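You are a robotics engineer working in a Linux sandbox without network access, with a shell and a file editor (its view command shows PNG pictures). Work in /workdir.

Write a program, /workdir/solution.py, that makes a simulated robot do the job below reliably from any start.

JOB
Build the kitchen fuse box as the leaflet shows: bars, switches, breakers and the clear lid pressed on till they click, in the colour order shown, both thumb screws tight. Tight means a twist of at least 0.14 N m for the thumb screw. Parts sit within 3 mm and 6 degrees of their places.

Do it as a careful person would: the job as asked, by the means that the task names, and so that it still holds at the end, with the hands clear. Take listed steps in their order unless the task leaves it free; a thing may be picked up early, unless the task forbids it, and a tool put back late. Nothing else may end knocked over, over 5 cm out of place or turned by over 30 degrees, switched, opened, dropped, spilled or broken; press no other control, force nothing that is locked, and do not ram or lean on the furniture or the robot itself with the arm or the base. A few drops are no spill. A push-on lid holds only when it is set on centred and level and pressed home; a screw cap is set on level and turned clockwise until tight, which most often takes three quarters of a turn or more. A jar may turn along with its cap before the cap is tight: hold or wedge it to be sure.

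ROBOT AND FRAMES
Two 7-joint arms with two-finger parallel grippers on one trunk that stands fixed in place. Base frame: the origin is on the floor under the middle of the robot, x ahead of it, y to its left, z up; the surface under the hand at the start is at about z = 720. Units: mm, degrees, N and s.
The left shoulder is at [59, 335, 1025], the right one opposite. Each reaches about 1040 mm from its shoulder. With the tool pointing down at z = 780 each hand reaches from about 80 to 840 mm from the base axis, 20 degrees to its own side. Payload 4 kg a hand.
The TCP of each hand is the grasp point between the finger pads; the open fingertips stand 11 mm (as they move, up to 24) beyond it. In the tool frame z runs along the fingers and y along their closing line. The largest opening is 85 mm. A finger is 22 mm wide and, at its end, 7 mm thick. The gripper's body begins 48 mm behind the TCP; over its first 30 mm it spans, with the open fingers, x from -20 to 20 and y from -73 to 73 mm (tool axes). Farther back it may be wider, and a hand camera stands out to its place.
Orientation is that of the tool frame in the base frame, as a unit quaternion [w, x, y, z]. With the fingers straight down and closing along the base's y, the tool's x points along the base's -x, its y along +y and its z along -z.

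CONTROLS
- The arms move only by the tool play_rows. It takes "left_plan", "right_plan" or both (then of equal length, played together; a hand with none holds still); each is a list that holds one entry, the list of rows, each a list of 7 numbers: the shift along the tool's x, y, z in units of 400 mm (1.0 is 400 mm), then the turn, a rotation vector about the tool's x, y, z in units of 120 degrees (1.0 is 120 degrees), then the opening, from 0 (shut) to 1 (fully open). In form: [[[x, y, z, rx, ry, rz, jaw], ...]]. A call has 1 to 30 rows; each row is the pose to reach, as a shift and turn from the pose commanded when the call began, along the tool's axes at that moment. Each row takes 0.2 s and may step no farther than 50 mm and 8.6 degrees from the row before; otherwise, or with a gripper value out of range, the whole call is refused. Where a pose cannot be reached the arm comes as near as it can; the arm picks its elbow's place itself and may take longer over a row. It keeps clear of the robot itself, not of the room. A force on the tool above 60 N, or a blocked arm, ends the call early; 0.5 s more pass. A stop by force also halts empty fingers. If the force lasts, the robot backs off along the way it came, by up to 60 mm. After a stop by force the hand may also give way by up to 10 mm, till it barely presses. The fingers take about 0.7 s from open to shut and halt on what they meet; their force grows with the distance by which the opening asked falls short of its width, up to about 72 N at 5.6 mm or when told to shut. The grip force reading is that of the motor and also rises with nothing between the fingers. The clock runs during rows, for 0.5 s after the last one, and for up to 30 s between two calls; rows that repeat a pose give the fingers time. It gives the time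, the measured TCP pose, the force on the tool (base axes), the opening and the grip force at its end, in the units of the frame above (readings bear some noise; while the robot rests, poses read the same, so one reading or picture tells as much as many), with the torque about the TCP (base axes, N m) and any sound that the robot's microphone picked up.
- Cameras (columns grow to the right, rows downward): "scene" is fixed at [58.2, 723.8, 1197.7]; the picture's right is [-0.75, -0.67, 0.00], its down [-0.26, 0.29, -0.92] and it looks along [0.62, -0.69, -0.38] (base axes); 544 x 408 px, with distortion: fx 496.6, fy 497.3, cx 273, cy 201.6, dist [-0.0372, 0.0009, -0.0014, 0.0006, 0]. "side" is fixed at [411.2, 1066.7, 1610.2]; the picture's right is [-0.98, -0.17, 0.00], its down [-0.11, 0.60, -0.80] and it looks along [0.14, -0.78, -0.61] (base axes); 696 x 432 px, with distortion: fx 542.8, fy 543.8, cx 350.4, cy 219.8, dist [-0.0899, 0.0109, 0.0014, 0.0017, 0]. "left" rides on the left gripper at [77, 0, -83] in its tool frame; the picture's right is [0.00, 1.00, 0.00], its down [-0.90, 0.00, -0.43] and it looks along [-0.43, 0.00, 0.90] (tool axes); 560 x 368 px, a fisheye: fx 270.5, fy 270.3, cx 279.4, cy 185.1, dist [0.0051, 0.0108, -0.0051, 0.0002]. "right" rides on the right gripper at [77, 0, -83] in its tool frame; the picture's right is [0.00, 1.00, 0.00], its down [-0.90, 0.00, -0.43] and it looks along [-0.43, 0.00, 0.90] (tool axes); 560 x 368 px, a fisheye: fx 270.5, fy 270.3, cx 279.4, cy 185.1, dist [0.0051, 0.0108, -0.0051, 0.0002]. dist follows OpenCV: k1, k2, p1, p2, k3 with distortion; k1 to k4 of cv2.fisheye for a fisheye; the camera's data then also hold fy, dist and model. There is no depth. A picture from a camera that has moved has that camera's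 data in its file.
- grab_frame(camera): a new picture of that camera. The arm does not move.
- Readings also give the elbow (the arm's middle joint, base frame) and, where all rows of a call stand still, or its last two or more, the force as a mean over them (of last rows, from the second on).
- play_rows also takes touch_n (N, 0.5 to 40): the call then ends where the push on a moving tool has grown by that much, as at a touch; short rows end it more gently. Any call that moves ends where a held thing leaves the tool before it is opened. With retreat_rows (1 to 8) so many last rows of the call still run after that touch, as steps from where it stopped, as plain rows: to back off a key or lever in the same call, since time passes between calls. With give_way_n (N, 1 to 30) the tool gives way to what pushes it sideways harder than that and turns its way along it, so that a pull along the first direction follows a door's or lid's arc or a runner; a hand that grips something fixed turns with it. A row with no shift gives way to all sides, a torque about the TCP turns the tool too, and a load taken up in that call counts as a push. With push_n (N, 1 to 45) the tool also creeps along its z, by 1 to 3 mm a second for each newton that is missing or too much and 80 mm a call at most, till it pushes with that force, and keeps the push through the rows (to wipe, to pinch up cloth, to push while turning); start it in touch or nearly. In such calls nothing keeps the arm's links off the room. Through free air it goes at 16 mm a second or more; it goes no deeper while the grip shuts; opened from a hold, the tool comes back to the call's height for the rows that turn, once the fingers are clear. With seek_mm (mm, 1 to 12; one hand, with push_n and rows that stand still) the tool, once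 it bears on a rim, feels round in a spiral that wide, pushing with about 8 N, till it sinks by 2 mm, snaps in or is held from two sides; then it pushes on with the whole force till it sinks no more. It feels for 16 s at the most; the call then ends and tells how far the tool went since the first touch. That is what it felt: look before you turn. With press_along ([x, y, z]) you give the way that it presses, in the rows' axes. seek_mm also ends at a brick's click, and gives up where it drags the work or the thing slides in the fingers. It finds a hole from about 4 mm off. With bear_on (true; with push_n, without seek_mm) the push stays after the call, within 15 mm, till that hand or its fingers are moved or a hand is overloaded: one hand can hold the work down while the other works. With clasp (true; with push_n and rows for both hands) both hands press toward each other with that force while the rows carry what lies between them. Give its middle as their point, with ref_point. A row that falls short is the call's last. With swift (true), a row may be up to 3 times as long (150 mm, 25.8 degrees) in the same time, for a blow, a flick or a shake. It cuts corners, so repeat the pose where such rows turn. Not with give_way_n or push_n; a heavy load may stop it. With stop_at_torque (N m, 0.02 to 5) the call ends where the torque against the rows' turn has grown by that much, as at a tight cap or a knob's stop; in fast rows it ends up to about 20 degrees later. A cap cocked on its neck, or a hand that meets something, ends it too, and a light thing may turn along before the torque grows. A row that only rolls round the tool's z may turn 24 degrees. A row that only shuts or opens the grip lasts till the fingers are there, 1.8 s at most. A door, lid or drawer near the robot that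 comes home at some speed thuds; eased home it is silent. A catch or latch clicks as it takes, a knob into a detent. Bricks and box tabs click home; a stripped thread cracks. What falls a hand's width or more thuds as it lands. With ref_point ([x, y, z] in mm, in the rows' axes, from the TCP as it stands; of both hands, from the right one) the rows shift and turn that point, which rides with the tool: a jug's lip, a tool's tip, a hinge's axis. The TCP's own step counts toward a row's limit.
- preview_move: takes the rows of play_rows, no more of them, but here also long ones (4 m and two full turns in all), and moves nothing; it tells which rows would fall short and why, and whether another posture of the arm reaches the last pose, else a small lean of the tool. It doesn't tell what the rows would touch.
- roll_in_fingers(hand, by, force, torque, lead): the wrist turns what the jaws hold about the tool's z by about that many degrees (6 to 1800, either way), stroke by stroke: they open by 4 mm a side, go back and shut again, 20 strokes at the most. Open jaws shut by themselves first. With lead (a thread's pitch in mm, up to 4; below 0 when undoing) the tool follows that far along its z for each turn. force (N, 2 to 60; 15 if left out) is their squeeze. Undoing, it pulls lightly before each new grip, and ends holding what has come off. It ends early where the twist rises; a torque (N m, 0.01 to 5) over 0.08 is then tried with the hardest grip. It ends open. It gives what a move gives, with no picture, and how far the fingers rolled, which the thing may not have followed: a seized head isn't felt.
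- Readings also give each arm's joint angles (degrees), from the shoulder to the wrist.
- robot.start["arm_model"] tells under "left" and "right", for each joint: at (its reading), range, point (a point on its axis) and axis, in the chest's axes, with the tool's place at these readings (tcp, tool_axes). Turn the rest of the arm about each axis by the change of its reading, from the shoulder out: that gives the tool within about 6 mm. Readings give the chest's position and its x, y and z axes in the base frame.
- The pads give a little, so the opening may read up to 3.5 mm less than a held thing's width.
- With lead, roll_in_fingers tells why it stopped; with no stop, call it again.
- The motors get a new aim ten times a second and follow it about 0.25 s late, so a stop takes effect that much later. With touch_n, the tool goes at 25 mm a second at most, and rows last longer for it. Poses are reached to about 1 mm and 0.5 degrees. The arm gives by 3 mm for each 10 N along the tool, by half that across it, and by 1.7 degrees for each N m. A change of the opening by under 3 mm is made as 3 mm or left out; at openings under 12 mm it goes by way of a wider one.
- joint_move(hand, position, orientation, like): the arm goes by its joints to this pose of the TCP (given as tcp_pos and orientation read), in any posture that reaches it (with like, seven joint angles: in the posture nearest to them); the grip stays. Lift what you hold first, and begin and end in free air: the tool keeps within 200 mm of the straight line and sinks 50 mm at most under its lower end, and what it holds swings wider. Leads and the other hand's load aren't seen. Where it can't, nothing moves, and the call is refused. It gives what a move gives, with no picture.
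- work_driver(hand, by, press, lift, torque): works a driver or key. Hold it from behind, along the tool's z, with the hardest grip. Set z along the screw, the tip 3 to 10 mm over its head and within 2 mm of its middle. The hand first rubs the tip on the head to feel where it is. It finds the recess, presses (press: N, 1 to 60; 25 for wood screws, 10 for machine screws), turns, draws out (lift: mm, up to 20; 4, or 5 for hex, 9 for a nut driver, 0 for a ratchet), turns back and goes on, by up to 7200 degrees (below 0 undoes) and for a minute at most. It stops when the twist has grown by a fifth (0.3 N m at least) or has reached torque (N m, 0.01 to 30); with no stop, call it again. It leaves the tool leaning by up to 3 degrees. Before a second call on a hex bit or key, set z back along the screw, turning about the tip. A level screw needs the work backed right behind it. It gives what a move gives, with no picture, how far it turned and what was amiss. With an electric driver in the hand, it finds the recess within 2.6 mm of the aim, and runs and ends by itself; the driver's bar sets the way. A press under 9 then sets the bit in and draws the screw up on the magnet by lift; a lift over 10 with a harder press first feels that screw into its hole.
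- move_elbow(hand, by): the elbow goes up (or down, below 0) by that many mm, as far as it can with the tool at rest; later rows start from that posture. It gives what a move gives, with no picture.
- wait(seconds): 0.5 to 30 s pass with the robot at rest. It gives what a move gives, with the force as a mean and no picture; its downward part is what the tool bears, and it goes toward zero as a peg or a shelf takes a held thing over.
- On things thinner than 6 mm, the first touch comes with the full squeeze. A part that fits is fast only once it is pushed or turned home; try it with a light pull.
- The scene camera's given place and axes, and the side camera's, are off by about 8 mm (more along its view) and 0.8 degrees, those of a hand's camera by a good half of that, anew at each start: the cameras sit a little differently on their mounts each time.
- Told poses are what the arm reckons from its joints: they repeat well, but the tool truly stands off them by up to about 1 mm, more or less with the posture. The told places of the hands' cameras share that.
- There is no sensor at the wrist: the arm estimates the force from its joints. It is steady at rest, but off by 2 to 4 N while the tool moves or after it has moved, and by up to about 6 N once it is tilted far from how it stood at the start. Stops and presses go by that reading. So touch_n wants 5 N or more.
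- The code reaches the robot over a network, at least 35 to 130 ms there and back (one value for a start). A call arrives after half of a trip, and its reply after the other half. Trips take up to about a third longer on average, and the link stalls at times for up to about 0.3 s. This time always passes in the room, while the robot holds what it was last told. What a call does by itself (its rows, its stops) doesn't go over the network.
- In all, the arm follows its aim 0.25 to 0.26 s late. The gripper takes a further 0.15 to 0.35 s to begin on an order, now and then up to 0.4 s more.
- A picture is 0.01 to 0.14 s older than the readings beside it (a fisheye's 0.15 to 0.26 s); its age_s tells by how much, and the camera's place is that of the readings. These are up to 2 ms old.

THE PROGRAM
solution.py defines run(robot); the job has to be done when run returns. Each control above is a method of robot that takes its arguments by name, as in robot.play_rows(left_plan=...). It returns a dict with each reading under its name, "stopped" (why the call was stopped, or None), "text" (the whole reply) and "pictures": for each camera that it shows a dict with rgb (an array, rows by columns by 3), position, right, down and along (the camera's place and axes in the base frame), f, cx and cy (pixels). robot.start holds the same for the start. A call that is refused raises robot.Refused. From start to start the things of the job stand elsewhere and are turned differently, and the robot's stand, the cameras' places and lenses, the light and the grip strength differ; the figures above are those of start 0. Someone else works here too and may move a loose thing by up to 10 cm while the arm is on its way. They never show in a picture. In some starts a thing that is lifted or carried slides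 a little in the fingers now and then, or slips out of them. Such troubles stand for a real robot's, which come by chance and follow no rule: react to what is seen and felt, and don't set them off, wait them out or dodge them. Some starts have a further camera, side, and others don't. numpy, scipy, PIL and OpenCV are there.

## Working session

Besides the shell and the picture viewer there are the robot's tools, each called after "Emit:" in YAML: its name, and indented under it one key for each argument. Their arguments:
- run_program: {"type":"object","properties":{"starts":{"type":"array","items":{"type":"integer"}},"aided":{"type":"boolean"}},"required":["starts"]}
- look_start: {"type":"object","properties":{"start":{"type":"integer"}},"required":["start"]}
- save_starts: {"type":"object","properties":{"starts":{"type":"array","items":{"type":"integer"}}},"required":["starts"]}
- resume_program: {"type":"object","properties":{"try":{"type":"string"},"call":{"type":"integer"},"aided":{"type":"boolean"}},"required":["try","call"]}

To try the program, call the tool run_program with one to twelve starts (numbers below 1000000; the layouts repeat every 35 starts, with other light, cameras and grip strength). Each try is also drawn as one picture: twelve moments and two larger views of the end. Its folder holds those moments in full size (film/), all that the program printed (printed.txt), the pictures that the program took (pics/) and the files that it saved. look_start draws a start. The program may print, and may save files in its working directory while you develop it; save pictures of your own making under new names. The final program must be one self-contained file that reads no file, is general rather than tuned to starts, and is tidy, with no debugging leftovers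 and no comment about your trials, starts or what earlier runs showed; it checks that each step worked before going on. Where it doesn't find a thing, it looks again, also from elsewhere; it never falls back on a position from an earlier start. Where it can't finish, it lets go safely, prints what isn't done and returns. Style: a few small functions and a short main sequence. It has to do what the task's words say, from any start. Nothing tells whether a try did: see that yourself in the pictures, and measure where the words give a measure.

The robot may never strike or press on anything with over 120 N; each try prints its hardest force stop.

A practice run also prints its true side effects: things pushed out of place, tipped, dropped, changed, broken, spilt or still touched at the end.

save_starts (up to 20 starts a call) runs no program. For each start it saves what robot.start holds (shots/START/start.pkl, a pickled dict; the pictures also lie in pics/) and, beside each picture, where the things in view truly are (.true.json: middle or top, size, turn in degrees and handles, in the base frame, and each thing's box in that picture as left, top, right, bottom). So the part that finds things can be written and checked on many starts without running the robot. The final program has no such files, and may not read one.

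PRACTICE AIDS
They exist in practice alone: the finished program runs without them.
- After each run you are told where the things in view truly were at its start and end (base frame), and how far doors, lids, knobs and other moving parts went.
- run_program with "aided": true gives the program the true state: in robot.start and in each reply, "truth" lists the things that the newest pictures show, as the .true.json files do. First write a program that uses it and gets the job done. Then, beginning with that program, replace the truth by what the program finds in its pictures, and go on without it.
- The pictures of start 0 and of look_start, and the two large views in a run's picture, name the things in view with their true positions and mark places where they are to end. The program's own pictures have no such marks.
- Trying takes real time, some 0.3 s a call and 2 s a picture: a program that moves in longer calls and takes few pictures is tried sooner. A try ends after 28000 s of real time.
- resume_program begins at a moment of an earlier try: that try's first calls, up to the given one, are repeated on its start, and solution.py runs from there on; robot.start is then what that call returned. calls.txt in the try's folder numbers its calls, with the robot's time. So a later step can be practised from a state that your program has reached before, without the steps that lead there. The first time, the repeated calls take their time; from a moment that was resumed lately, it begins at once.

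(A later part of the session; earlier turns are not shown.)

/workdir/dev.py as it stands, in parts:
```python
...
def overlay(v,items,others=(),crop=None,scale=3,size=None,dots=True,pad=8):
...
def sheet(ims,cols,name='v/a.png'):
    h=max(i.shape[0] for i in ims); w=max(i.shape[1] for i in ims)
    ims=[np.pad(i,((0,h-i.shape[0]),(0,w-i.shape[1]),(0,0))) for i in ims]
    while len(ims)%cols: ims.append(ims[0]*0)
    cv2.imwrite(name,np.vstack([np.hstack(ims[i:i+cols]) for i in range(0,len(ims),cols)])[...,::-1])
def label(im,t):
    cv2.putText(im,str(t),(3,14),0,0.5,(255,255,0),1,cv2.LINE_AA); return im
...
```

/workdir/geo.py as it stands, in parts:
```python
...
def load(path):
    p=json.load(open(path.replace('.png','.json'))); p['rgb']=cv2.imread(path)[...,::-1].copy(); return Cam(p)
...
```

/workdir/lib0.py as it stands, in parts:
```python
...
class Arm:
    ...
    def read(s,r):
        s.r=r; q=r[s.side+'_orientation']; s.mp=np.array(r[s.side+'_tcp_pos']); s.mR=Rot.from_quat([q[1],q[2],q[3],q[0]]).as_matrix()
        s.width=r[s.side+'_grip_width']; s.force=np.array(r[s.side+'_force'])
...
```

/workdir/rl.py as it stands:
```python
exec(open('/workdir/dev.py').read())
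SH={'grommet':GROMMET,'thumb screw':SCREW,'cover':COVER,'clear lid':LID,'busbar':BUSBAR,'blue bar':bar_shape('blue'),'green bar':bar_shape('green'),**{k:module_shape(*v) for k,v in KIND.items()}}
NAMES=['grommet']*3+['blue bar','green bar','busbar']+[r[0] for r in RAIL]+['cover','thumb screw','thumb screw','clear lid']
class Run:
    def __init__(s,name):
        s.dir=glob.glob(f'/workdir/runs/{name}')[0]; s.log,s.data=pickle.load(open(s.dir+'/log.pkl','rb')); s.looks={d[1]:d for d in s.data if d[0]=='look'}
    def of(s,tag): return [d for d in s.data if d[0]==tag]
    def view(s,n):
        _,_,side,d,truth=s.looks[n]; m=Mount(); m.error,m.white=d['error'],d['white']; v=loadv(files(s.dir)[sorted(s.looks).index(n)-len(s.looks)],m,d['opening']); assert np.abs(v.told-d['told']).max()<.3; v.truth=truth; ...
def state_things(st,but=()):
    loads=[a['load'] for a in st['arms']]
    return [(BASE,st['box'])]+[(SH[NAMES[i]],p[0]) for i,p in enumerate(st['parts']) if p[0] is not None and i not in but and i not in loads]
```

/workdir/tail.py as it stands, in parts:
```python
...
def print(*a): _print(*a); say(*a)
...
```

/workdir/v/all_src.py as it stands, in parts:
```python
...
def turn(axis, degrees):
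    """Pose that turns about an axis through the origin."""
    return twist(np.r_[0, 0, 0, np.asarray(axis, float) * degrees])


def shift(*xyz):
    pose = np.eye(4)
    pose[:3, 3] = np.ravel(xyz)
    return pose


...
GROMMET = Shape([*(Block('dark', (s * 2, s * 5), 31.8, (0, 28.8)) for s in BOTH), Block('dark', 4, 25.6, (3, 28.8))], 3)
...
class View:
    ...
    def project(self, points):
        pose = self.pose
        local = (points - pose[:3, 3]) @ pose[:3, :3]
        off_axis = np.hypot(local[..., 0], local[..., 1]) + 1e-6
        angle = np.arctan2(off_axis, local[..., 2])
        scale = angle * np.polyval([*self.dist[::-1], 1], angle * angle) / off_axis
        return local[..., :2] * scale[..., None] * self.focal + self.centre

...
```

```bash
cd /workdir && cat dev.py t29.py t30.py; ls runs/017_start2 | head -20; head -5 runs/017_start2/calls.txt; grep -v "  fly \|\. joint" runs/017_start2/dev.txt | cut -c1-200 | sed -n 1,110p
```

```text
import glob,json,pickle,sys,time
import numpy as np, cv2
def source(): return ''.join(open(f).read() for f in sorted(glob.glob('/workdir/src/*.py')))
exec(compile(source(),'all_src','exec'),globals())
open('/workdir/v/all_src.py','w').write(source())
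def files(run): return [f for f in sorted(glob.glob(f'{run}/pics/*.png'),key=lambda f:int(f.split('/')[-1].split('_')[0])) if '/000_' not in f]
def loadv(f,mount=None,opening=85.2):
    p=json.load(open(f.replace('.png','.json'))); p['rgb']=cv2.imread(f)[...,::-1].copy()
    v=View(p,mount or Mount(),opening); v.name=f; return v
def rundir(s): return glob.glob(f'/workdir/runs/00[6-9]_start{s}')[0]
def truth(s):
    th={}
    for f in glob.glob(f'/workdir/shots/{s}/pics/*.true.json'):
        for t in json.load(open(f))['things']: th[(t['name'],tuple(t['centre']))]=t
    return list(th.values())
def y0of(s): return [t for t in truth(s) if t['name']=='busbar'][0]['centre'][1]-20
def survey(s,cal=True):
    M={k:Mount() for k in('left','right')}
    if cal:
        for k,e in pickle.load(open('/workdir/v/mounts.pkl','rb'))[s].items(): M[k].error=e
    return [loadv(f,M['left' if 'left' in f else 'right']) for f in files(rundir(s))],M
def overlay(v,items,others=(),crop=None,scale=3,size=None,dots=True,pad=8):
    pts=[]
    for k,(s,T) in enumerate(items):
        keep=seen_edges(v,s,T,[i for j,i in enumerate(items) if j!=k]+list(others))
        P=carry(T,s.edge[keep]); A=s.edge_along[keep]@T[:3,:3].T
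        pts.append(np.stack([v.project(P-.5*A),v.project(P+.5*A)],1))
    pts=np.vstack(pts)
    if crop is None:
        q=pts.reshape(-1,2) if len(pts) else np.array([[0,0],[560,368]])
        crop=(*np.maximum(q.min(0)-pad,0).astype(int),*np.minimum(q.max(0)+pad,[560,368]).astype(int))
    x0,y0,x1,y1=crop
    if size: scale=min(size[0]/(x1-x0),size[1]/(y1-y0))
    M=np.array([[scale,0,(0.5-x0)*scale-.5],[0,scale,(0.5-y0)*scale-.5]])
    im=cv2.warpAffine(v.rgb.clip(0,255).astype(np.uint8),M,size or (int((x1-x0)*scale),int((y1-y0)*scale)),flags=cv2.INTER_CUBIC)
    if dots:
        for a,b in pts@M[:,:2].T+M[:,2]: cv2.line(im,tuple((a*16).astype(int)),tuple((b*16).astype(int)),(255,0,255),1,cv2.LINE_AA,4)
    return im
def sheet(ims,cols,name='v/a.png'):
    h=max(i.shape[0] for i in ims); w=max(i.shape[1] for i in ims)
    ims=[np.pad(i,((0,h-i.shape[0]),(0,w-i.shape[1]),(0,0))) for i in ims]
    while len(ims)%cols: ims.append(ims[0]*0)
    cv2.imwrite(name,np.vstack([np.hstack(ims[i:i+cols]) for i in range(0,len(ims),cols)])[...,::-1])
def label(im,t):
    cv2.putText(im,str(t),(3,14),0,0.5,(255,255,0),1,cv2.LINE_AA); return im
np.set_printoptions(precision=2,suppress=True,linewidth=160)
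KIND={'main switch':('red',2),'earth leakage switch':('yellow',2),'purple breaker':('purple',1),'blue breaker':('blue',1),'black breaker':('dark',1),'orange breaker':('orange',1),'green breaker':('green',1),'blank module':('grey',1)}
def ortho(vs,xr,yr,z,res=1.,grid=0,origin=(0,0)):
    u,w=np.meshgrid(np.arange(yr[1],yr[0],-res),np.arange(xr[1],xr[0],-res)); P=np.stack([w+origin[0],u+origin[1],0*u+z],-1)
    best=np.full(u.shape,1e9); out=np.zeros(u.shape+(3,),np.uint8)
    for v in vs:
        px=v.project(P); ok=v.inside(px)&(px[...,1]<232)|v.inside(px)&(np.abs(px[...,0]-280)<60)&(px[...,1]<300); d=norm(P-v.pose[:3,3])+1e4*~ok; m=d<best
        out[m]=cv2.remap(v.rgb,px.astype(np.float32),None,cv2.INTER_CUBIC).clip(0,255)[m]; best=np.minimum(best,d)
    if grid:
        for y in range(int(np.ceil(yr[0]/grid))*grid,yr[1],grid):
            c=int((yr[1]-y)/res); out[::4,c%out.shape[1]]=(255,0,255); cv2.putText(out,str(y),(c+2,12),0,.4,(255,255,0),1)
        for x in range(int(np.ceil(xr[0]/grid))*grid,xr[1],grid):
            c=int((xr[1]-x)/res); out[c%out.shape[0],::4]=(255,0,255); cv2.putText(out,str(x),(2,c-2),0,.4,(255,255,0),1)
    return out
exec(open('/workdir/rl.py').read())
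ims=[]
for name,ns in (('017_start2',(122,126,163,222)),('017_start1',(126,202,218,324))):
    r=Run(name)
    for d in r.of('load'):
        if d[1] in ns:
            v=r.view(d[1]); s=SH[d[2]]; c=v.project(middle_of(s,v.tool@d[3])[:3,3]); R=(110 if 'blank' in d[2] else 55); crop=(*(c-R).astype(int),*(c+R).astype(int))
            ims.append(np.vstack([label(overlay(v,[(s,v.tool@h)],crop=crop,size=(230,230),dots=k>0),f'{d[1]} '+['','before','after'][k]) for k,h in enumerate((d[3],d[3],d[4]))]))
sheet(ims,8)
exec(open('/workdir/rl.py').read())
r=Run('017_start2'); ims=[]
st=[d for d in r.of('state') if d[1]==187][0][3]; P=st['parts'][2][0]
st2=[d for d in r.of('state') if d[1]==204][0][3]; P2=st2['parts'][2][0]
for n in sorted(r.looks):
    if 171<n<=212:
        v=r.view(n); T=P if n<=192 else P2 if n>204 else v.tool@[d for d in r.of('load') if d[1]==n][0][4]
        c=v.project(middle_of(GROMMET,T)[:3,3]); R=50 if n==200 else 36; crop=(*(c-R).astype(int),*(c+R).astype(int)); v.rgb=255*(v.rgb/160).clip(0,1)**.8
        ims.append(np.vstack([label(overlay(v,[(GROMMET,h)],crop=crop,size=(290,290),dots=k>0),f'{n} '+['','as taken','reversed'][k]) for k,h in enumerate((T,T,T@shift(0,0,14.4)@turn(X,180)@shift(0,0,-14.4)))]))
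sheet(ims,8)
calls.txt
dev.txt
film
film.png
log.pkl
pics
printed.txt
solution.py
start.pkl
1 12.6 s play_rows
2 14.4 s play_rows
3 15.5 s play_rows
4 22.1 s play_rows
5 22.9 s play_rows
[59 t92 r104] box [703.9 -36.9 738.7   0.8  -0.1  -0.1] 0.34
[109 t198 r214] calibrated [707.2 -39.2 732.    0.    0.    0.1] 0.57 [(array([-2.1,  3.8, -6.3,  0.5,  0.2, -0.4]), array([152.1, 146.9, 138.8], dtype=float32)), (array([-1. , -4.6,  5.4, -0.1,  0.6,
[109 t198 r258] stock True [('leaflet', array([941.4,  26.8, 849.8])), ('clutter', array([707.2, -39.2, 732. ])), ('cloth', array([ 633. , -597. ,  782.5]))] 
      grommet [540.8  -3.8 746.4] up[-0. -0.  1.] yaw-89 0.63
      grommet [540.6 -67.7 748.4] up[ 0. -0.  1.] yaw-92 0.62
      grommet [505.4 117.2 727.6] up[ 1. -0.  0.] yaw-80 0.58
      blue bar [ 576.1 -250.3  739. ] up[1. 0. 0.] yaw11 0.66
      green bar [ 554.4 -338.6  739. ] up[ 1. -0.  0.] yaw-87 0.65
      busbar [592.7 -19.5 745. ] up[ 0. -0.  1.] yaw90 0.61
      main switch [ 755.4 -223.6  770.3] up[ 0. -0.  1.] yaw90 0.63
      earth leakage switch [ 653.7 -348.8  770.3] up[0. 0. 1.] yaw90 0.72
      purple breaker [ 756.1 -413.9  770.3] up[ 0. -0.  1.] yaw90 0.75
      blue breaker [ 653.3 -213.7  770.3] up[0. 0. 1.] yaw90 0.75
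      black breaker [ 653.5 -283.8  770.3] up[0. 0. 1.] yaw90 0.68
      black breaker [ 755.6 -323.5  770.3] up[0. 0. 1.] yaw90 0.59
      orange breaker [ 653.8 -413.9  770.3] up[ 0. -0.  1.] yaw90 0.63
      green breaker [ 755.6 -278.4  770.3] up[0. 0. 1.] yaw90 0.58
      blank module [ 537.1 -448.9  740.9] up[ 0.  1. -0.] yaw76 0.80
      cover [707.4 242.6 751.6] up[ 0. -0.  1.] yaw90 0.53
      thumb screw [ 598.9 -159.1  743.6] up[1.  0.1 0. ] yaw-4 0.57
      thumb screw [ 553.2 -183.6  747. ] up[-0. -0.  1.] yaw-78 0.45
      clear lid [567.2 242.  751.9] up[-0.  0.  1.] yaw-90 0.52
[109 t198 r258] HOP grommet [540.8  -3.8 746.4] up[-0. -0.  1.] yaw-89 left w32 lean 30>30 cost 5.3 to [790.6  15.9 773. ] up [0. 0. 1.]
[112 t232 r284]   sight grommet [-0.5 -0.6  0.3 -0.   0.  -0.9] [0.65, 0.63] TRUE cable grommet [-0.3  0.3 -0.7] yaw-90.0 tilt0
[122 t246 r310]   load [-1.   0.3  0.3 -0.1 -0.6  0.1] first 0.46 best 0.47 n27 w31.9 TRUE cable grommet [-1.5  0.7 -0.5] yaw-90.0 tilt0
[122 t246 r311]   box [-1.1, -1.24, 1.26, 0.06, -0.08, -0.03] [0.54, 0.55]
[126 t250 r318]   load [-0.2  0.1  0.3  0.   0.1  0. ] first 0.64 best 0.64 n27 w31.9 TRUE cable grommet [-1.3  0.3 -0.4] yaw-90.0 tilt1
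[126 t250 r318]   box [-1.15, -1.21, 1.1, 0.08, -0.09, -0.01] [0.54, 0.53]
[128 t253 r324]    . play_ {'touch_n': 6} [778.5  14.2 813.3] F [ 1.2 -1.1 -0.9] M [0.05, -0.2, -0.03] stopped in row 4 (left hand): touch
[130 t255 r331]    . play_ {'touch_n': 6} [779.3  15.5 810.9] F [ 1.  -1.2 -2.3] M [0.22, -0.44, 0.0] stopped in row 4 (left hand): touch
[132 t258 r338]    . play_ {'touch_n': 6} [779.2  16.4 811.7] F [ 2.6 -2.3 -0.9] M [0.15, -0.42, 0.14] stopped in row 4 (left hand): touch
[134 t260 r349]    . play_ {'touch_n': 6} [778.4  15.3 810. ] F [-0.7 -2.  -2.4] M [0.17, -0.38, -0.01] stopped in row 4 (left hand): touch
[136 t262 r358]    . play_ {'touch_n': 6} [778.7  14.3 803. ] F [ 1.5 -2.5 -2.5] M [0.25, -0.34, 0.1] stopped in row 4 (left hand): touch
[136 t262 r358]   in at [ 0.9 -0.5 16.5  0.2 -0.2 -0.1] release 16.0
[142 t268 r368]   box [-1.71, -1.17, 1.18, 0.04, -0.08, -0.04] [0.54, 0.54]
[142 t268 r368]   sight grommet [-0.3 -0.1 -0.1 -0.   1.8  0.1] [0.6, 0.14, 0.57] TRUE cable grommet [ 1.4  0.5 -1.2] yaw-90.0 tilt0
[142 t268 r368]   check [0.3 1.8]
[142 t268 r368] FITTED grommet
[142 t268 r368] HOP grommet [538.9 -68.7 748.4] up[ 0. -0.  1.] yaw-92 right w32 lean 15>15 cost 5.0 to [789.  -40.3 773. ] up [0. 0. 1.]
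[149 t284 r383]   sight grommet [ 0.8  2.7 -0.3 -0.   0.1  0.7] [0.72, 0.73] TRUE cable grommet [ 0.4 -2.  -2. ] yaw-90.0 tilt0
[159 t300 r408]   load [ 0.   0.6  0.8 -0.1 -0.6 -0.1] first 0.59 best 0.59 n27 w32.5 TRUE cable grommet [ 0.3 -0.8 -0.4] yaw-89.0 tilt2
[159 t300 r408]   box [1.41, 1.4, 1.95, -0.03, -0.04, 0.07] [0.68, 0.68]
[163 t303 r415]   load [-0.2 -0.1  0.2 -0.1  0.  -0.1] first 0.67 best 0.67 n27 w32.5 TRUE cable grommet [ 0.3 -1.6 -0.5] yaw-89.0 tilt2
[163 t303 r415]   box [0.02, -0.02, 1.72, -0.01, -0.05, 0.05] [0.68, 0.68]
[165 t306 r421]   in at [-0.8 -0.1 14.9  0.1  0.1  0.1] release 16.0
[171 t312 r430]   box [-0.09, -0.12, 1.51, -0.06, -0.02, 0.0] [0.66, 0.66]
[171 t312 r430]   sight grommet [-0.9 -0.2 -1.9  0.4  0.7 -0.5] [0.77, 0.23, 0.74] TRUE cable grommet [ 0.7 -0.9  0.4] yaw-90.0 tilt0
[171 t312 r430]   check [2.1 0.9]
[171 t312 r430] FITTED grommet
[171 t312 r430] search grommet [505.1 117.4 727.6] up[ 1. -0.  0.] yaw-80
[187 t342 r459]   found [506.2 117.3 725. ] up[ 1. -0.  0.] yaw-79 0.59 TRUE cable grommet [-1.2  0.7 -0. ] yaw-79.0 tilt90
[187 t342 r464] HOP grommet [506.2 117.3 725. ] up[ 1. -0.  0.] yaw-79 right w32 lean 0>0 cost 15.8 to [ 544. -288.  737.] up [1. 0. 0.]
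[192 t356 r480]   sight grommet [-1.   1.2  0.2  0.   0.  -0.2] [0.6, 0.6] TRUE cable grommet [-0.2 -0.5 -0.2] yaw-79.0 tilt90
[200 t369 r498]   load [-0.8  0.1  0.7  0.   0.1 -0. ] first 0.63 best 0.63 n27 w31.9 TRUE cable grommet [-0.4 -0.6  0.6] yaw0.0 tilt90
[204 t374 r508] HOP grommet [ 544.  -288.1  737. ] up[ 1.  0. -0.] yaw-0 left w32 lean 45>45 cost 10.4 to [790.5 -93.8 773. ] up [0. 0. 1.]
[212 t395 r530]   sight grommet [ 0.3  1.4 -0.3 -0.   0.  -0.1] [0.65, 0.62] TRUE cable grommet [-0.3 -1.4  0.3] yaw0.0 tilt90
[222 t413 r559]   load [ 1.5  0.4  6.   0.2  6.4 -0.3] first 0.23 best 0.83 n54 w31.9 TRUE cable grommet [-3.4  0.3  1.2] yaw-89.0 tilt177
[222 t413 r560]   box [-2.7, -1.15, 0.21, -0.04, -0.09, -0.09] [0.51, 0.5]
[226 t417 r567]   load [ 0.2 -0.1 -0.3 -0.1  0.   0.1] first 0.80 best 0.80 n27 w31.9 TRUE cable grommet [-2.8  0.2  0.5] yaw-90.0 tilt177
[226 t417 r567]   box [0.1, 0.1, 0.33, 0.04, -0.1, -0.08] [0.38, 0.38]
[228 t420 r572]    . play_ {'touch_n': 6} [760.7 -95.6 804.1] F [-2.9 -1.4 -2.2] M [0.08, -0.57, 0.3] stopped in row 5 (left hand): touch
[230 t423 r577]    . play_ {'touch_n': 6} [761.1 -95.5 803.9] F [-3.  -1.7 -0.2] M [0.16, -0.46, 0.35] stopped in row 4 (left hand): touch
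[232 t425 r583]    . play_ {'touch_n': 6} [760.4 -94.7 804. ] F [-1.8 -1.7 -1.8] M [0.05, -0.42, 0.12] stopped in row 5 (left hand): touch
[234 t428 r588]    . play_ {'touch_n': 6} [758.7 -94.9 802.7] F [-1.6 -1.  -2.4] M [-0.09, -0.44, 0.2] stopped in row 4 (left hand): touch
[236 t430 r593]    . play_ {'touch_n': 6} [760.7 -96.6 804.1] F [-3.2 -0.9 -0.5] M [0.04, -0.38, -0.01] stopped in row 4 (left hand): touch
[238 t432 r598]    . play_ {'touch_n': 6} [761.4 -95.6 804. ] F [ 0.  -1.3 -1.8] M [0.02, -0.4, 0.24] stopped in row 4 (left hand): touch
[240 t434 r604]    . play_ {'touch_n': 6} [761.8 -93.5 803.8] F [-2.5 -1.9 -0.9] M [0.17, -0.43, 0.23] stopped in row 4 (left hand): touch
[242 t437 r609]    . play_ {'touch_n': 6} [760.  -93.8 803.9] F [-2.3 -2.1 -2.1] M [0.25, -0.6, 0.18] stopped in row 3 (left hand): touch
[244 t439 r615]   in at [-1.3  1.2 14.6  0.   0.2 -0.2] release 16.0
[250 t446 r623]   box [0.45, -0.27, 0.12, -0.06, -0.07, -0.03] [0.54, 0.54]
[250 t446 r623]   sight grommet [-9.8 27.7  1.6 -0.4  0.6 -1.6] [0.0, 0.0, 0.44] TRUE cable grommet [11.7 26.7 -1.9] yaw-90.0 tilt0
[250 t446 r623]   check [29.4  1.7]
[250 t446 r627] HOP grommet [777.9 -67.4 758.6] up[-0. -0.  1.] yaw88 right w32 lean 14>15 cost 3.8 to [ 580.  -392.   746.4] up [0. 0. 1.]
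[259 t469 r650]   sight grommet [ -3.4 -19.5   0.1  -0.    0.    2.6] [0.13, 0.43] TRUE cable grommet [ -9.6  -7.1 -11.7] yaw-89.0 tilt90
[264 t477 r664] Trouble: the grommet was not grasped as planned
[264 t477 r664] search grommet [774.6 -86.9 758.7] up[-0. -0.  1.] yaw91
[285 t516 r713]   found [ 695.  -306.6  754.3] up[-0.   1.   0.1] yaw-99 0.61 TRUE black breaker [-42.   21.6  15.7] yaw-90.0 tilt0
[285 t516 r713] search grommet [ 695.  -306.6  754.3] up[-0.   1.   0.1] yaw-99
[310 t563 r764]   found [ 602.7 -157.3  756.5] up[0.1 0.1 1. ] yaw65 0.37 TRUE blue breaker [ 50.3 -57.7  13.5] yaw-90.0 tilt0
[310 t563 r764] HOP grommet [ 602.7 -157.3  756.5] up[0.1 0.1 1. ] yaw65 right w32 lean 10>15 cost 6.4 to [787.7 -95.1 773. ] up [0. 0. 1.]
[317 t584 r784] Trouble: the grommet is not where it was
[317 t584 r784] search grommet [ 602.7 -157.3  756.5] up[0.1 0.1 1. ] yaw65
[406 t730 r971] stock True [('leaflet', array([941.4,  26.8, 849.8])), ('clutter', array([707.2, -39.2, 732. ])), ('cloth', array([ 633. , -597. ,  782.5]))] 
      grommet [792.  14. 766.] up[ 0.6 -0.3 -0.7] yaw-88 0.42
      blue bar [ 575.9 -249.7  739. ] up[ 1. -0.  0.] yaw11 0.64
      green bar [ 585.6 -370.2  739. ] up[ 1. -0.  0.] yaw-87 0.63
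      busbar [592.6 -19.6 745.8] up[-0. -0.  1.] yaw90 0.67
      main switch [ 755.5 -223.4  770.3] up[ 0. -0.  1.] yaw90 0.66
      earth leakage switch [ 653.7 -348.6  770.3] up[-0.  0.  1.] yaw90 0.66
      purple breaker [ 756.1 -413.5  770.3] up[ 0. -0.  1.] yaw90 0.75
      blue breaker [ 653.5 -213.6  770.3] up[0. 0. 1.] yaw90 0.76
      black breaker [ 653.5 -283.6  770.3] up[0. 0. 1.] yaw90 0.66
      black breaker [ 755.8 -323.4  770.3] up[0. 0. 1.] yaw90 0.61
      orange breaker [ 653.7 -413.7  770.3] up[-0. -0.  1.] yaw90 0.63
      green breaker [ 755.7 -278.4  772.5] up[ 0. -0.  1.] yaw90 0.64
      blank module [ 537.  -448.7  740.9] up[0. 1. 0.] yaw-67 0.79
      cover [707.5 242.7 752. ] up[-0. -0.  1.] yaw90 0.48
      thumb screw [ 600.8 -158.9  744.1] up[ 1.  -0.2  0. ] yaw-4 0.59
      thumb screw [ 553.2 -184.2  747. ] up[-0. -0.  1.] yaw163 0.44
      clear lid [567.8 241.9 750.6] up[-0.  0.  1.] yaw-90 0.57
[406 t730 r971]   found [792.  14. 766.] up[ 0.6 -0.3 -0.7] yaw-88 0.42 TRUE cable grommet [-2.  0. -9.] yaw-90.0 tilt0
[406 t730 r971] search grommet [792.  14. 766.] up[ 0.6 -0.3 -0.7] yaw-88
[429 t806 r1051]   found [ 777.  -170.3  742.6] up[0.9 0.  0.3] yaw-1 0.47 TRUE cable grommet [-10.   61.3   4.4] yaw-83.0 tilt90
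[429 t806 r1051] search grommet [ 777.  -170.3  742.6] up[0.9 0.  0.3] yaw-1
[442 t837 r1087]   found [ 778.8 -106.9  743.1] up[ 1.  -0.2  0.1] yaw101 0.49 TRUE cable grommet [-11.8  -2.1   3.9] yaw-83.0 tilt90
[442 t837 r1095] HOP grommet [ 778.8 -106.9  743.1] up[ 1.  -0.2  0.1] yaw101 right w45 lean 11>21 cost 1.5 to [ 556. -308.  737.] up [1. 0. 0.]
[446 t852 r1110]   sight grommet [-0.2 -2.4 -0.1  0.   0.  -6.7] [0.57, 0.58] TRUE cable grommet [-11.7   0.4   3.9] yaw-83.0 tilt90
[446 t852 r1110] Trouble: the hand has no room with the grommet
[446 t852 r1120] HOP grommet [ 778.7 -109.4  743.1] up[ 1.  -0.2  0.1] yaw94 right w45 lean 10>19 cost 1.7 to [ 556. -308.  737.] up [1. 0. 0.]
[450 t864 r1132]   sight grommet [-0.3  0.4 -0.1  0.  -0.  -0.3] [0.39, 0.42] TRUE cable grommet [-11.3  -0.    4. ] yaw-83.0 tilt90
```

```bash
cd /workdir && export OMP_NUM_THREADS=1 && python3 t29.py && grep -v "  fly \|\. joint" runs/017_start1/dev.txt | cut -c1-190 | sed -n 23,100p | grep -v "play_ {'touch"
```

```text
[109 t199 r277] HOP blank module [ 754.9 -219.1  765.5] up[-0. -0.  1.] yaw90 right w18 lean 30>30 cost 3.9 to [706.7 203.5 771.4] up [0. 0. 1.]
[116 t244 r319]   sight blank module [ 0.2  0.1 -0.1  0.   0.1 -0.1] [0.82, 0.82] TRUE blank module [-0.1 -1.  -0.4] yaw-90.0 tilt0
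[126 t260 r348]   load [-0.3  0.1 -3.4  0.1 -0.2 -0.1] first 0.76 best 0.77 n54 w17.6 TRUE blank module [ 1.9 -0.2 -3.1] yaw-90.0 tilt1
[126 t260 r348]   box [0.3, 0.32, 0.18, -0.05, 0.08, -0.02] [0.68, 0.68]
[130 t264 r358]   load [ 0.1  0.2  3.5  0.5  0.6 -0.4] first 0.58 best 0.82 n54 w17.6 TRUE blank module [-0.3 -0.2  0.5] yaw-90.0 tilt1
[130 t264 r358]   box [0.4, 0.09, -0.05, -0.05, 0.07, -0.01] [0.67, 0.67]
[134 t271 r375]   in at [ 0.7 -0.4  1.  -0.1  0.1  0.2] release -0.0
[135 t273 r381]    . play_ {'push_n': 25} [681.5 202.5 801.3] F [-4.1 -4.5 24.8] M [-0.26, 0.01, 0.09] heard: snap
[135 t273 r381]   pressed [-0.4 -0.9 -0.6  0.3 -1.3  0. ] True
[141 t280 r390]   box [0.06, 0.85, 0.14, -0.02, 0.02, -0.02] [0.65, 0.65]
[141 t280 r390]   sight blank module [  0.5  -1.   -1.   -0.5   0.1 180. ] [0.79, 0.79, 0.78] TRUE blank module [-0.3 -1.4  0.5] yaw-90.0 tilt0
[141 t280 r390]   check [1.5 0.4]
[141 t280 r390] FITTED blank module
[141 t280 r390] HOP cover [707.1 391.5 748.5] up[-0. -0.  1.] yaw90 left w12 lean 15>15 cost 3.8 to [706.9 110.5 789. ] up [0. 0. 1.]
[149 t297 r407]   sight cover [ 1.6  1.8  1.2 -0.  -0.   0.1] [0.39, 0.39] TRUE fuse box cover [-1.7 -0.3 -0.7] yaw-90.0 tilt0
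[157 t308 r425]   load [ 0.1  0.6  0.8 -0.   0.3  0. ] first 0.40 best 0.43 n27 w11.9 TRUE fuse box cover [-1.5 -0.1 -0.1] yaw-90.0 tilt0
[157 t308 r425]   box [0.79, 0.23, -1.1, 0.04, -0.01, 0.03] [0.59, 0.51]
[161 t312 r431]   load [-0.1  0.1  0.3  0.1  0.1  0. ] first 0.42 best 0.42 n27 w11.9 TRUE fuse box cover [-1.1 -0.5  0.8] yaw-90.0 tilt0
[161 t312 r431]   box [0.69, -0.49, -1.04, 0.04, 0.01, 0.06] [0.57, 0.36]
[163 t316 r440]   in at [ 0.2  0.1  0.7 -0.1 -0.1  0.1] release 0.0
[169 t322 r449]   box [0.79, 0.48, -0.43, 0.01, -0.0, -0.03] [0.56, 0.54]
[169 t322 r449]   sight cover [-0.1  0.2  0.4  0.  -0.2  0.1] [0.41, 0.41, 0.42] TRUE fuse box cover [-1.5 -1.3  0. ] yaw-90.0 tilt0
[169 t322 r449]   check [0.5 0.2]
[169 t322 r449] FITTED cover
[169 t322 r449] search thumb screw [584.4 -41.1 741.9] up[ 1.  0. -0.] yaw116
[185 t355 r484]   found [585.5 -41.6 741.9] up[ 1. -0. -0.] yaw117 0.64 TRUE blue breaker [ 67.5 -23.4  28.1] yaw-90.0 tilt0
[185 t355 r490] HOP thumb screw [585.5 -41.6 741.9] up[ 1. -0. -0.] yaw117 left w20 lean 30>30 cost 11.4 to [752.  480.  741.9] up [ 0. -1.  0.]
[193 t381 r518]   sight thumb screw [-1.  -2.3 -0.3  0.  -0.  -0.6] [0.46, 0.46] TRUE blue breaker [ 68.4 -21.1  28.4] yaw-90.0 tilt0
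[202 t401 r550]   load [-1.7  0.2  4.2 -0.   5.8  0. ] first 0.44 best 0.65 n54 w19.4 TRUE blank module [ -47.3 -274.3   -0. ] yaw-90.0 tilt0
[206 t407 r558] HOP thumb screw [752.5 479.9 741.9] up[ 0. -1. -0.] yaw-40 left w20 lean 60>30 cost 4.5 to [643.    5.4 795.8] up [0. 0. 1.]
[210 t416 r568]   sight thumb screw [-2.5  2.2 -0.2 -0.  -0.   0.7] [0.35, 0.26] TRUE blank module [ -43.  -280.1   29.3] yaw-90.0 tilt0
[218 t432 r592]   load [-3.2  0.7 13.3 -0.4 -6.1  0.2] first 0.33 best 0.62 n108 w19.4 TRUE blue breaker [  0.9 -73.  -43.7] yaw-90.0 tilt0
[218 t432 r592]   box [-1.38, -0.91, -1.13, -0.03, -0.07, 0.01] [0.51, 0.52]
[222 t436 r598]   load [-0.4 -0.1 -0.2 -0.1 -0.1  0.1] first 0.24 best 0.57 n27 w19.4 TRUE blue breaker [ 11.3 -69.8 -52.9] yaw-90.0 tilt0
[222 t436 r598]   box [-0.29, 0.27, -0.79, -0.07, -0.07, 0.12] [0.52, 0.51]
[224 t439 r605]   in at [-0.  -0.2  5.3  0.2  0.1 -0.4] release 4.7
[229 t445 r616]   box [-0.27, 0.19, -0.97, -0.01, -0.05, 0.11] [0.52, 0.51]
[229 t445 r616] Trouble: the thumb screw is not where it was
[229 t445 r616] search thumb screw [641.3   4.5 795.7] up[ 0. -0.  1.] yaw-165
[304 t566 r771] stock False [('leaflet', array([933.6, 171.5, 852.2])), ('clutter', array([706.9, 110.5, 732. ])), ('cloth', array([ 597. , -474. ,  782.5]))] 
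      thumb screw [553.   24.6 747. ] up[-0.  0.  1.] yaw-163 0.41
      thumb screw None 0.44
      clear lid [566.7 393.6 748.4] up[-0. -0.  1.] yaw-90 0.49
[304 t566 r771]   found [553.   24.6 747. ] up[-0.  0.  1.] yaw-163 0.41 TRUE cable grommet [-13.   57.4  -1. ] yaw-90.0 tilt0
[304 t566 r772] HOP thumb screw [553.   24.6 747. ] up[-0.  0.  1.] yaw-163 left w20 lean 0>0 cost 0.8 to [641.5   4.4 795.8] up [0. 0. 1.]
[313 t604 r806]   sight thumb screw [ 0.4  0.2 -0.1  0.  -0.  -0. ] [0.38, 0.37] TRUE cable grommet [-13.4  57.3  -0.9] yaw-90.0 tilt0
[324 t625 r840]   load [ -2.    0.2  -0.5  -0.  -17.7  -0. ] first 0.29 best 0.56 n108 w20.2 TRUE blue breaker [ 11.5 -67.4 -54.5] yaw-90.0 tilt0
[324 t625 r840]   box [2.09, 0.86, 0.96, 0.03, -0.08, 0.21] [0.45, 0.45]
[324 t625 r840] Trouble: the hand has no room with the thumb screw
[324 t625 r840] Trouble: there is no place for the thumb screw
[324 t625 r841] Trouble: there is no place for the thumb screw
[324 t625 r841] Trouble: there is no place for the thumb screw
[324 t625 r841] Trouble: there is no place for the thumb screw
[324 t625 r841] Trouble: there is no place for the thumb screw
[324 t625 r841] Trouble: there is no place for the thumb screw
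[324 t625 r842] Trouble: there is no place for the thumb screw
[324 t625 r842] Trouble: there is no place for the thumb screw
[324 t625 r842] Trouble: there is no place for the thumb screw
[324 t625 r842] Trouble: there is no place for the thumb screw
[324 t625 r842] Trouble: there is no place for the thumb screw
[324 t625 r843] Trouble: there is no place for the thumb screw
[324 t625 r843] Trouble: there is no place for the thumb screw
[324 t625 r843] Trouble: there is no place for the thumb screw
[324 t625 r843] Trouble: there is no place for the thumb screw
[324 t625 r843] Trouble: there is no place for the thumb screw
[329 t640 r866] Not done: thumb screw, thumb screw, clear lid
```

View /workdir/v/a.png

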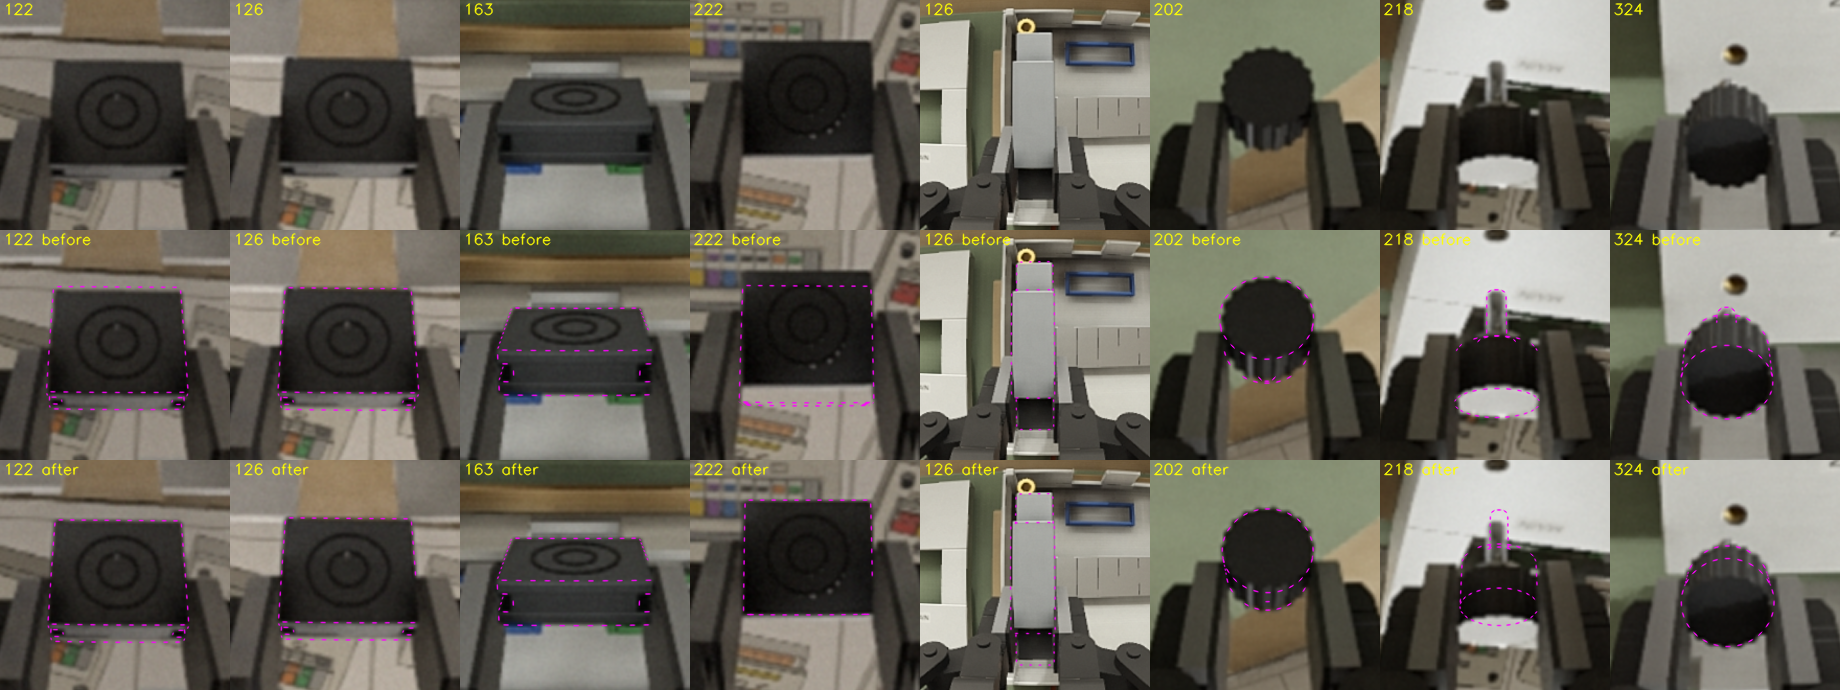

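```bash
cd /workdir && export OMP_NUM_THREADS=1 && python3 t30.py && grep -l . runs/017_start2/dev.txt >/dev/null; python3 - <<'E'
import pickle
log,data=pickle.load(open('/workdir/runs/017_start2/log.pkl','rb'))
for n,name,kw,r in log:
    if n in (128,): print(r['text'])
E
```

```text
t: 252.8
left_tcp_pos: [778.5, 14.2, 813.3]
left_orientation: [0.26, -0.004, 0.966, -0.001]
left_force: [1.2, -1.1, -0.9]
left_ft_torque: [0.05, -0.2, -0.03]
left_grip_width: 31.9
left_grasp_force: 53.7
left_joint angles: [30.2, 61.0, 2.6, 57.0, 20.2, 37.1, 136.6]
left_elbow: [381.0, 150.0, 1229.0]
right_tcp_pos: [419.6, -447.1, 1025.1]
right_orientation: [-0.001, 0.996, -0.002, 0.087]
right_force: [0.8, 1.2, -0.6]
right_ft_torque: [-0.11, 0.16, -0.03]
right_grip_width: 85.3
right_grasp_force: 0.1
right_joint angles: [-80.1, 15.4, -72.0, 105.1, 14.7, 60.8, 3.6]
right_elbow: [69.2, -436.0, 1432.1]
left joints allow a turn about the tool's z of: [50.0, -350.0]
chest position: [-0.1, -0.3, 1024.8]
chest axes: [[1.0, 0.0, 0.0], [0.0, 1.0, 0.0], [0.0, 0.0, 1.0]]
stopped in row 4 (left hand): the force on the tool changed by as much as was asked; the commanded pose now lies on the row's line, as far along as the tool got
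```

View /workdir/v/a.png

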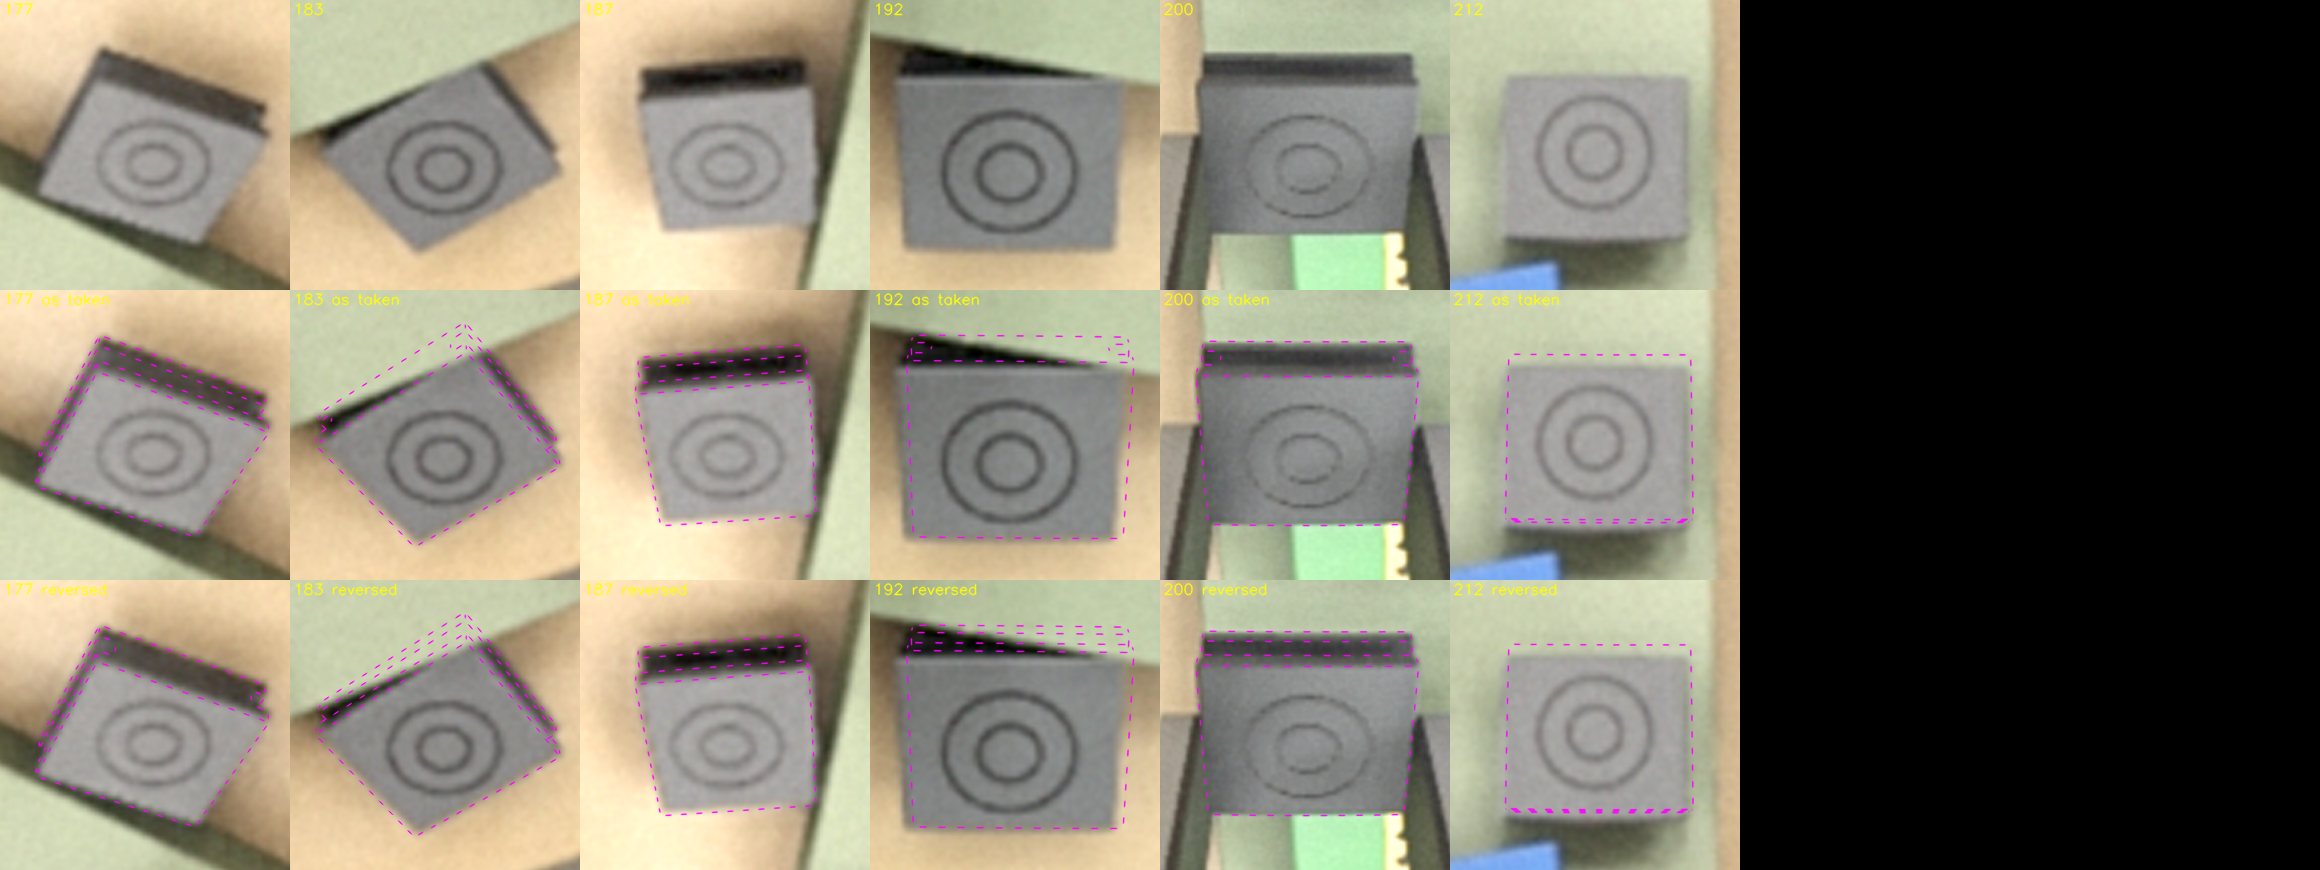

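```bash
cd /workdir && export OMP_NUM_THREADS=1 && cat > t31.py <<'E'
exec(open('/workdir/rl.py').read())
r=Run('017_start2'); ims=[]
print(sorted(r.looks))
T=shift(767,-109,747)@turn(Z,-83)@turn(Y,90)@shift(-GROMMET.centre)
for n in sorted(r.looks):
    if n in (250,259) or 264<n<=277 or 429<n<=446:
        v=r.view(n)
        c=v.project(np.array([767,-109,747.])); R=70; crop=(*(c-R).astype(int),*(c+R).astype(int))
        ims.append(label(overlay(v,[(GROMMET,T)],crop=crop,size=(330,330),dots=False),f'{n} '))
sheet(ims,5)
E
python3 t31.py
```

```text
[8, 12, 15, 20, 24, 30, 39, 43, 46, 49, 53, 59, 62, 67, 73, 77, 83, 90, 93, 99, 105, 109, 112, 122, 126, 142, 149, 159, 163, 171, 177, 183, 187, 192, 200, 212, 222, 226, 250, 259, 268, 271, 274, 277, 280, 285, 288, 292, 298, 302, 305, 310, 317, 325, 329, 335, 338, 343, 348, 357, 362, 365, 370, 373, 378, 385, 390, 393, 398, 401, 406, 411, 414, 418, 421, 426, 429, 434, 438, 442, 446, 450, 454, 463, 467, 471, 474, 479, 482, 487, 491, 495, 499, 504, 507, 512, 516, 520, 527, 531, 535, 540, 544, 548, 551, 554, 557]
```

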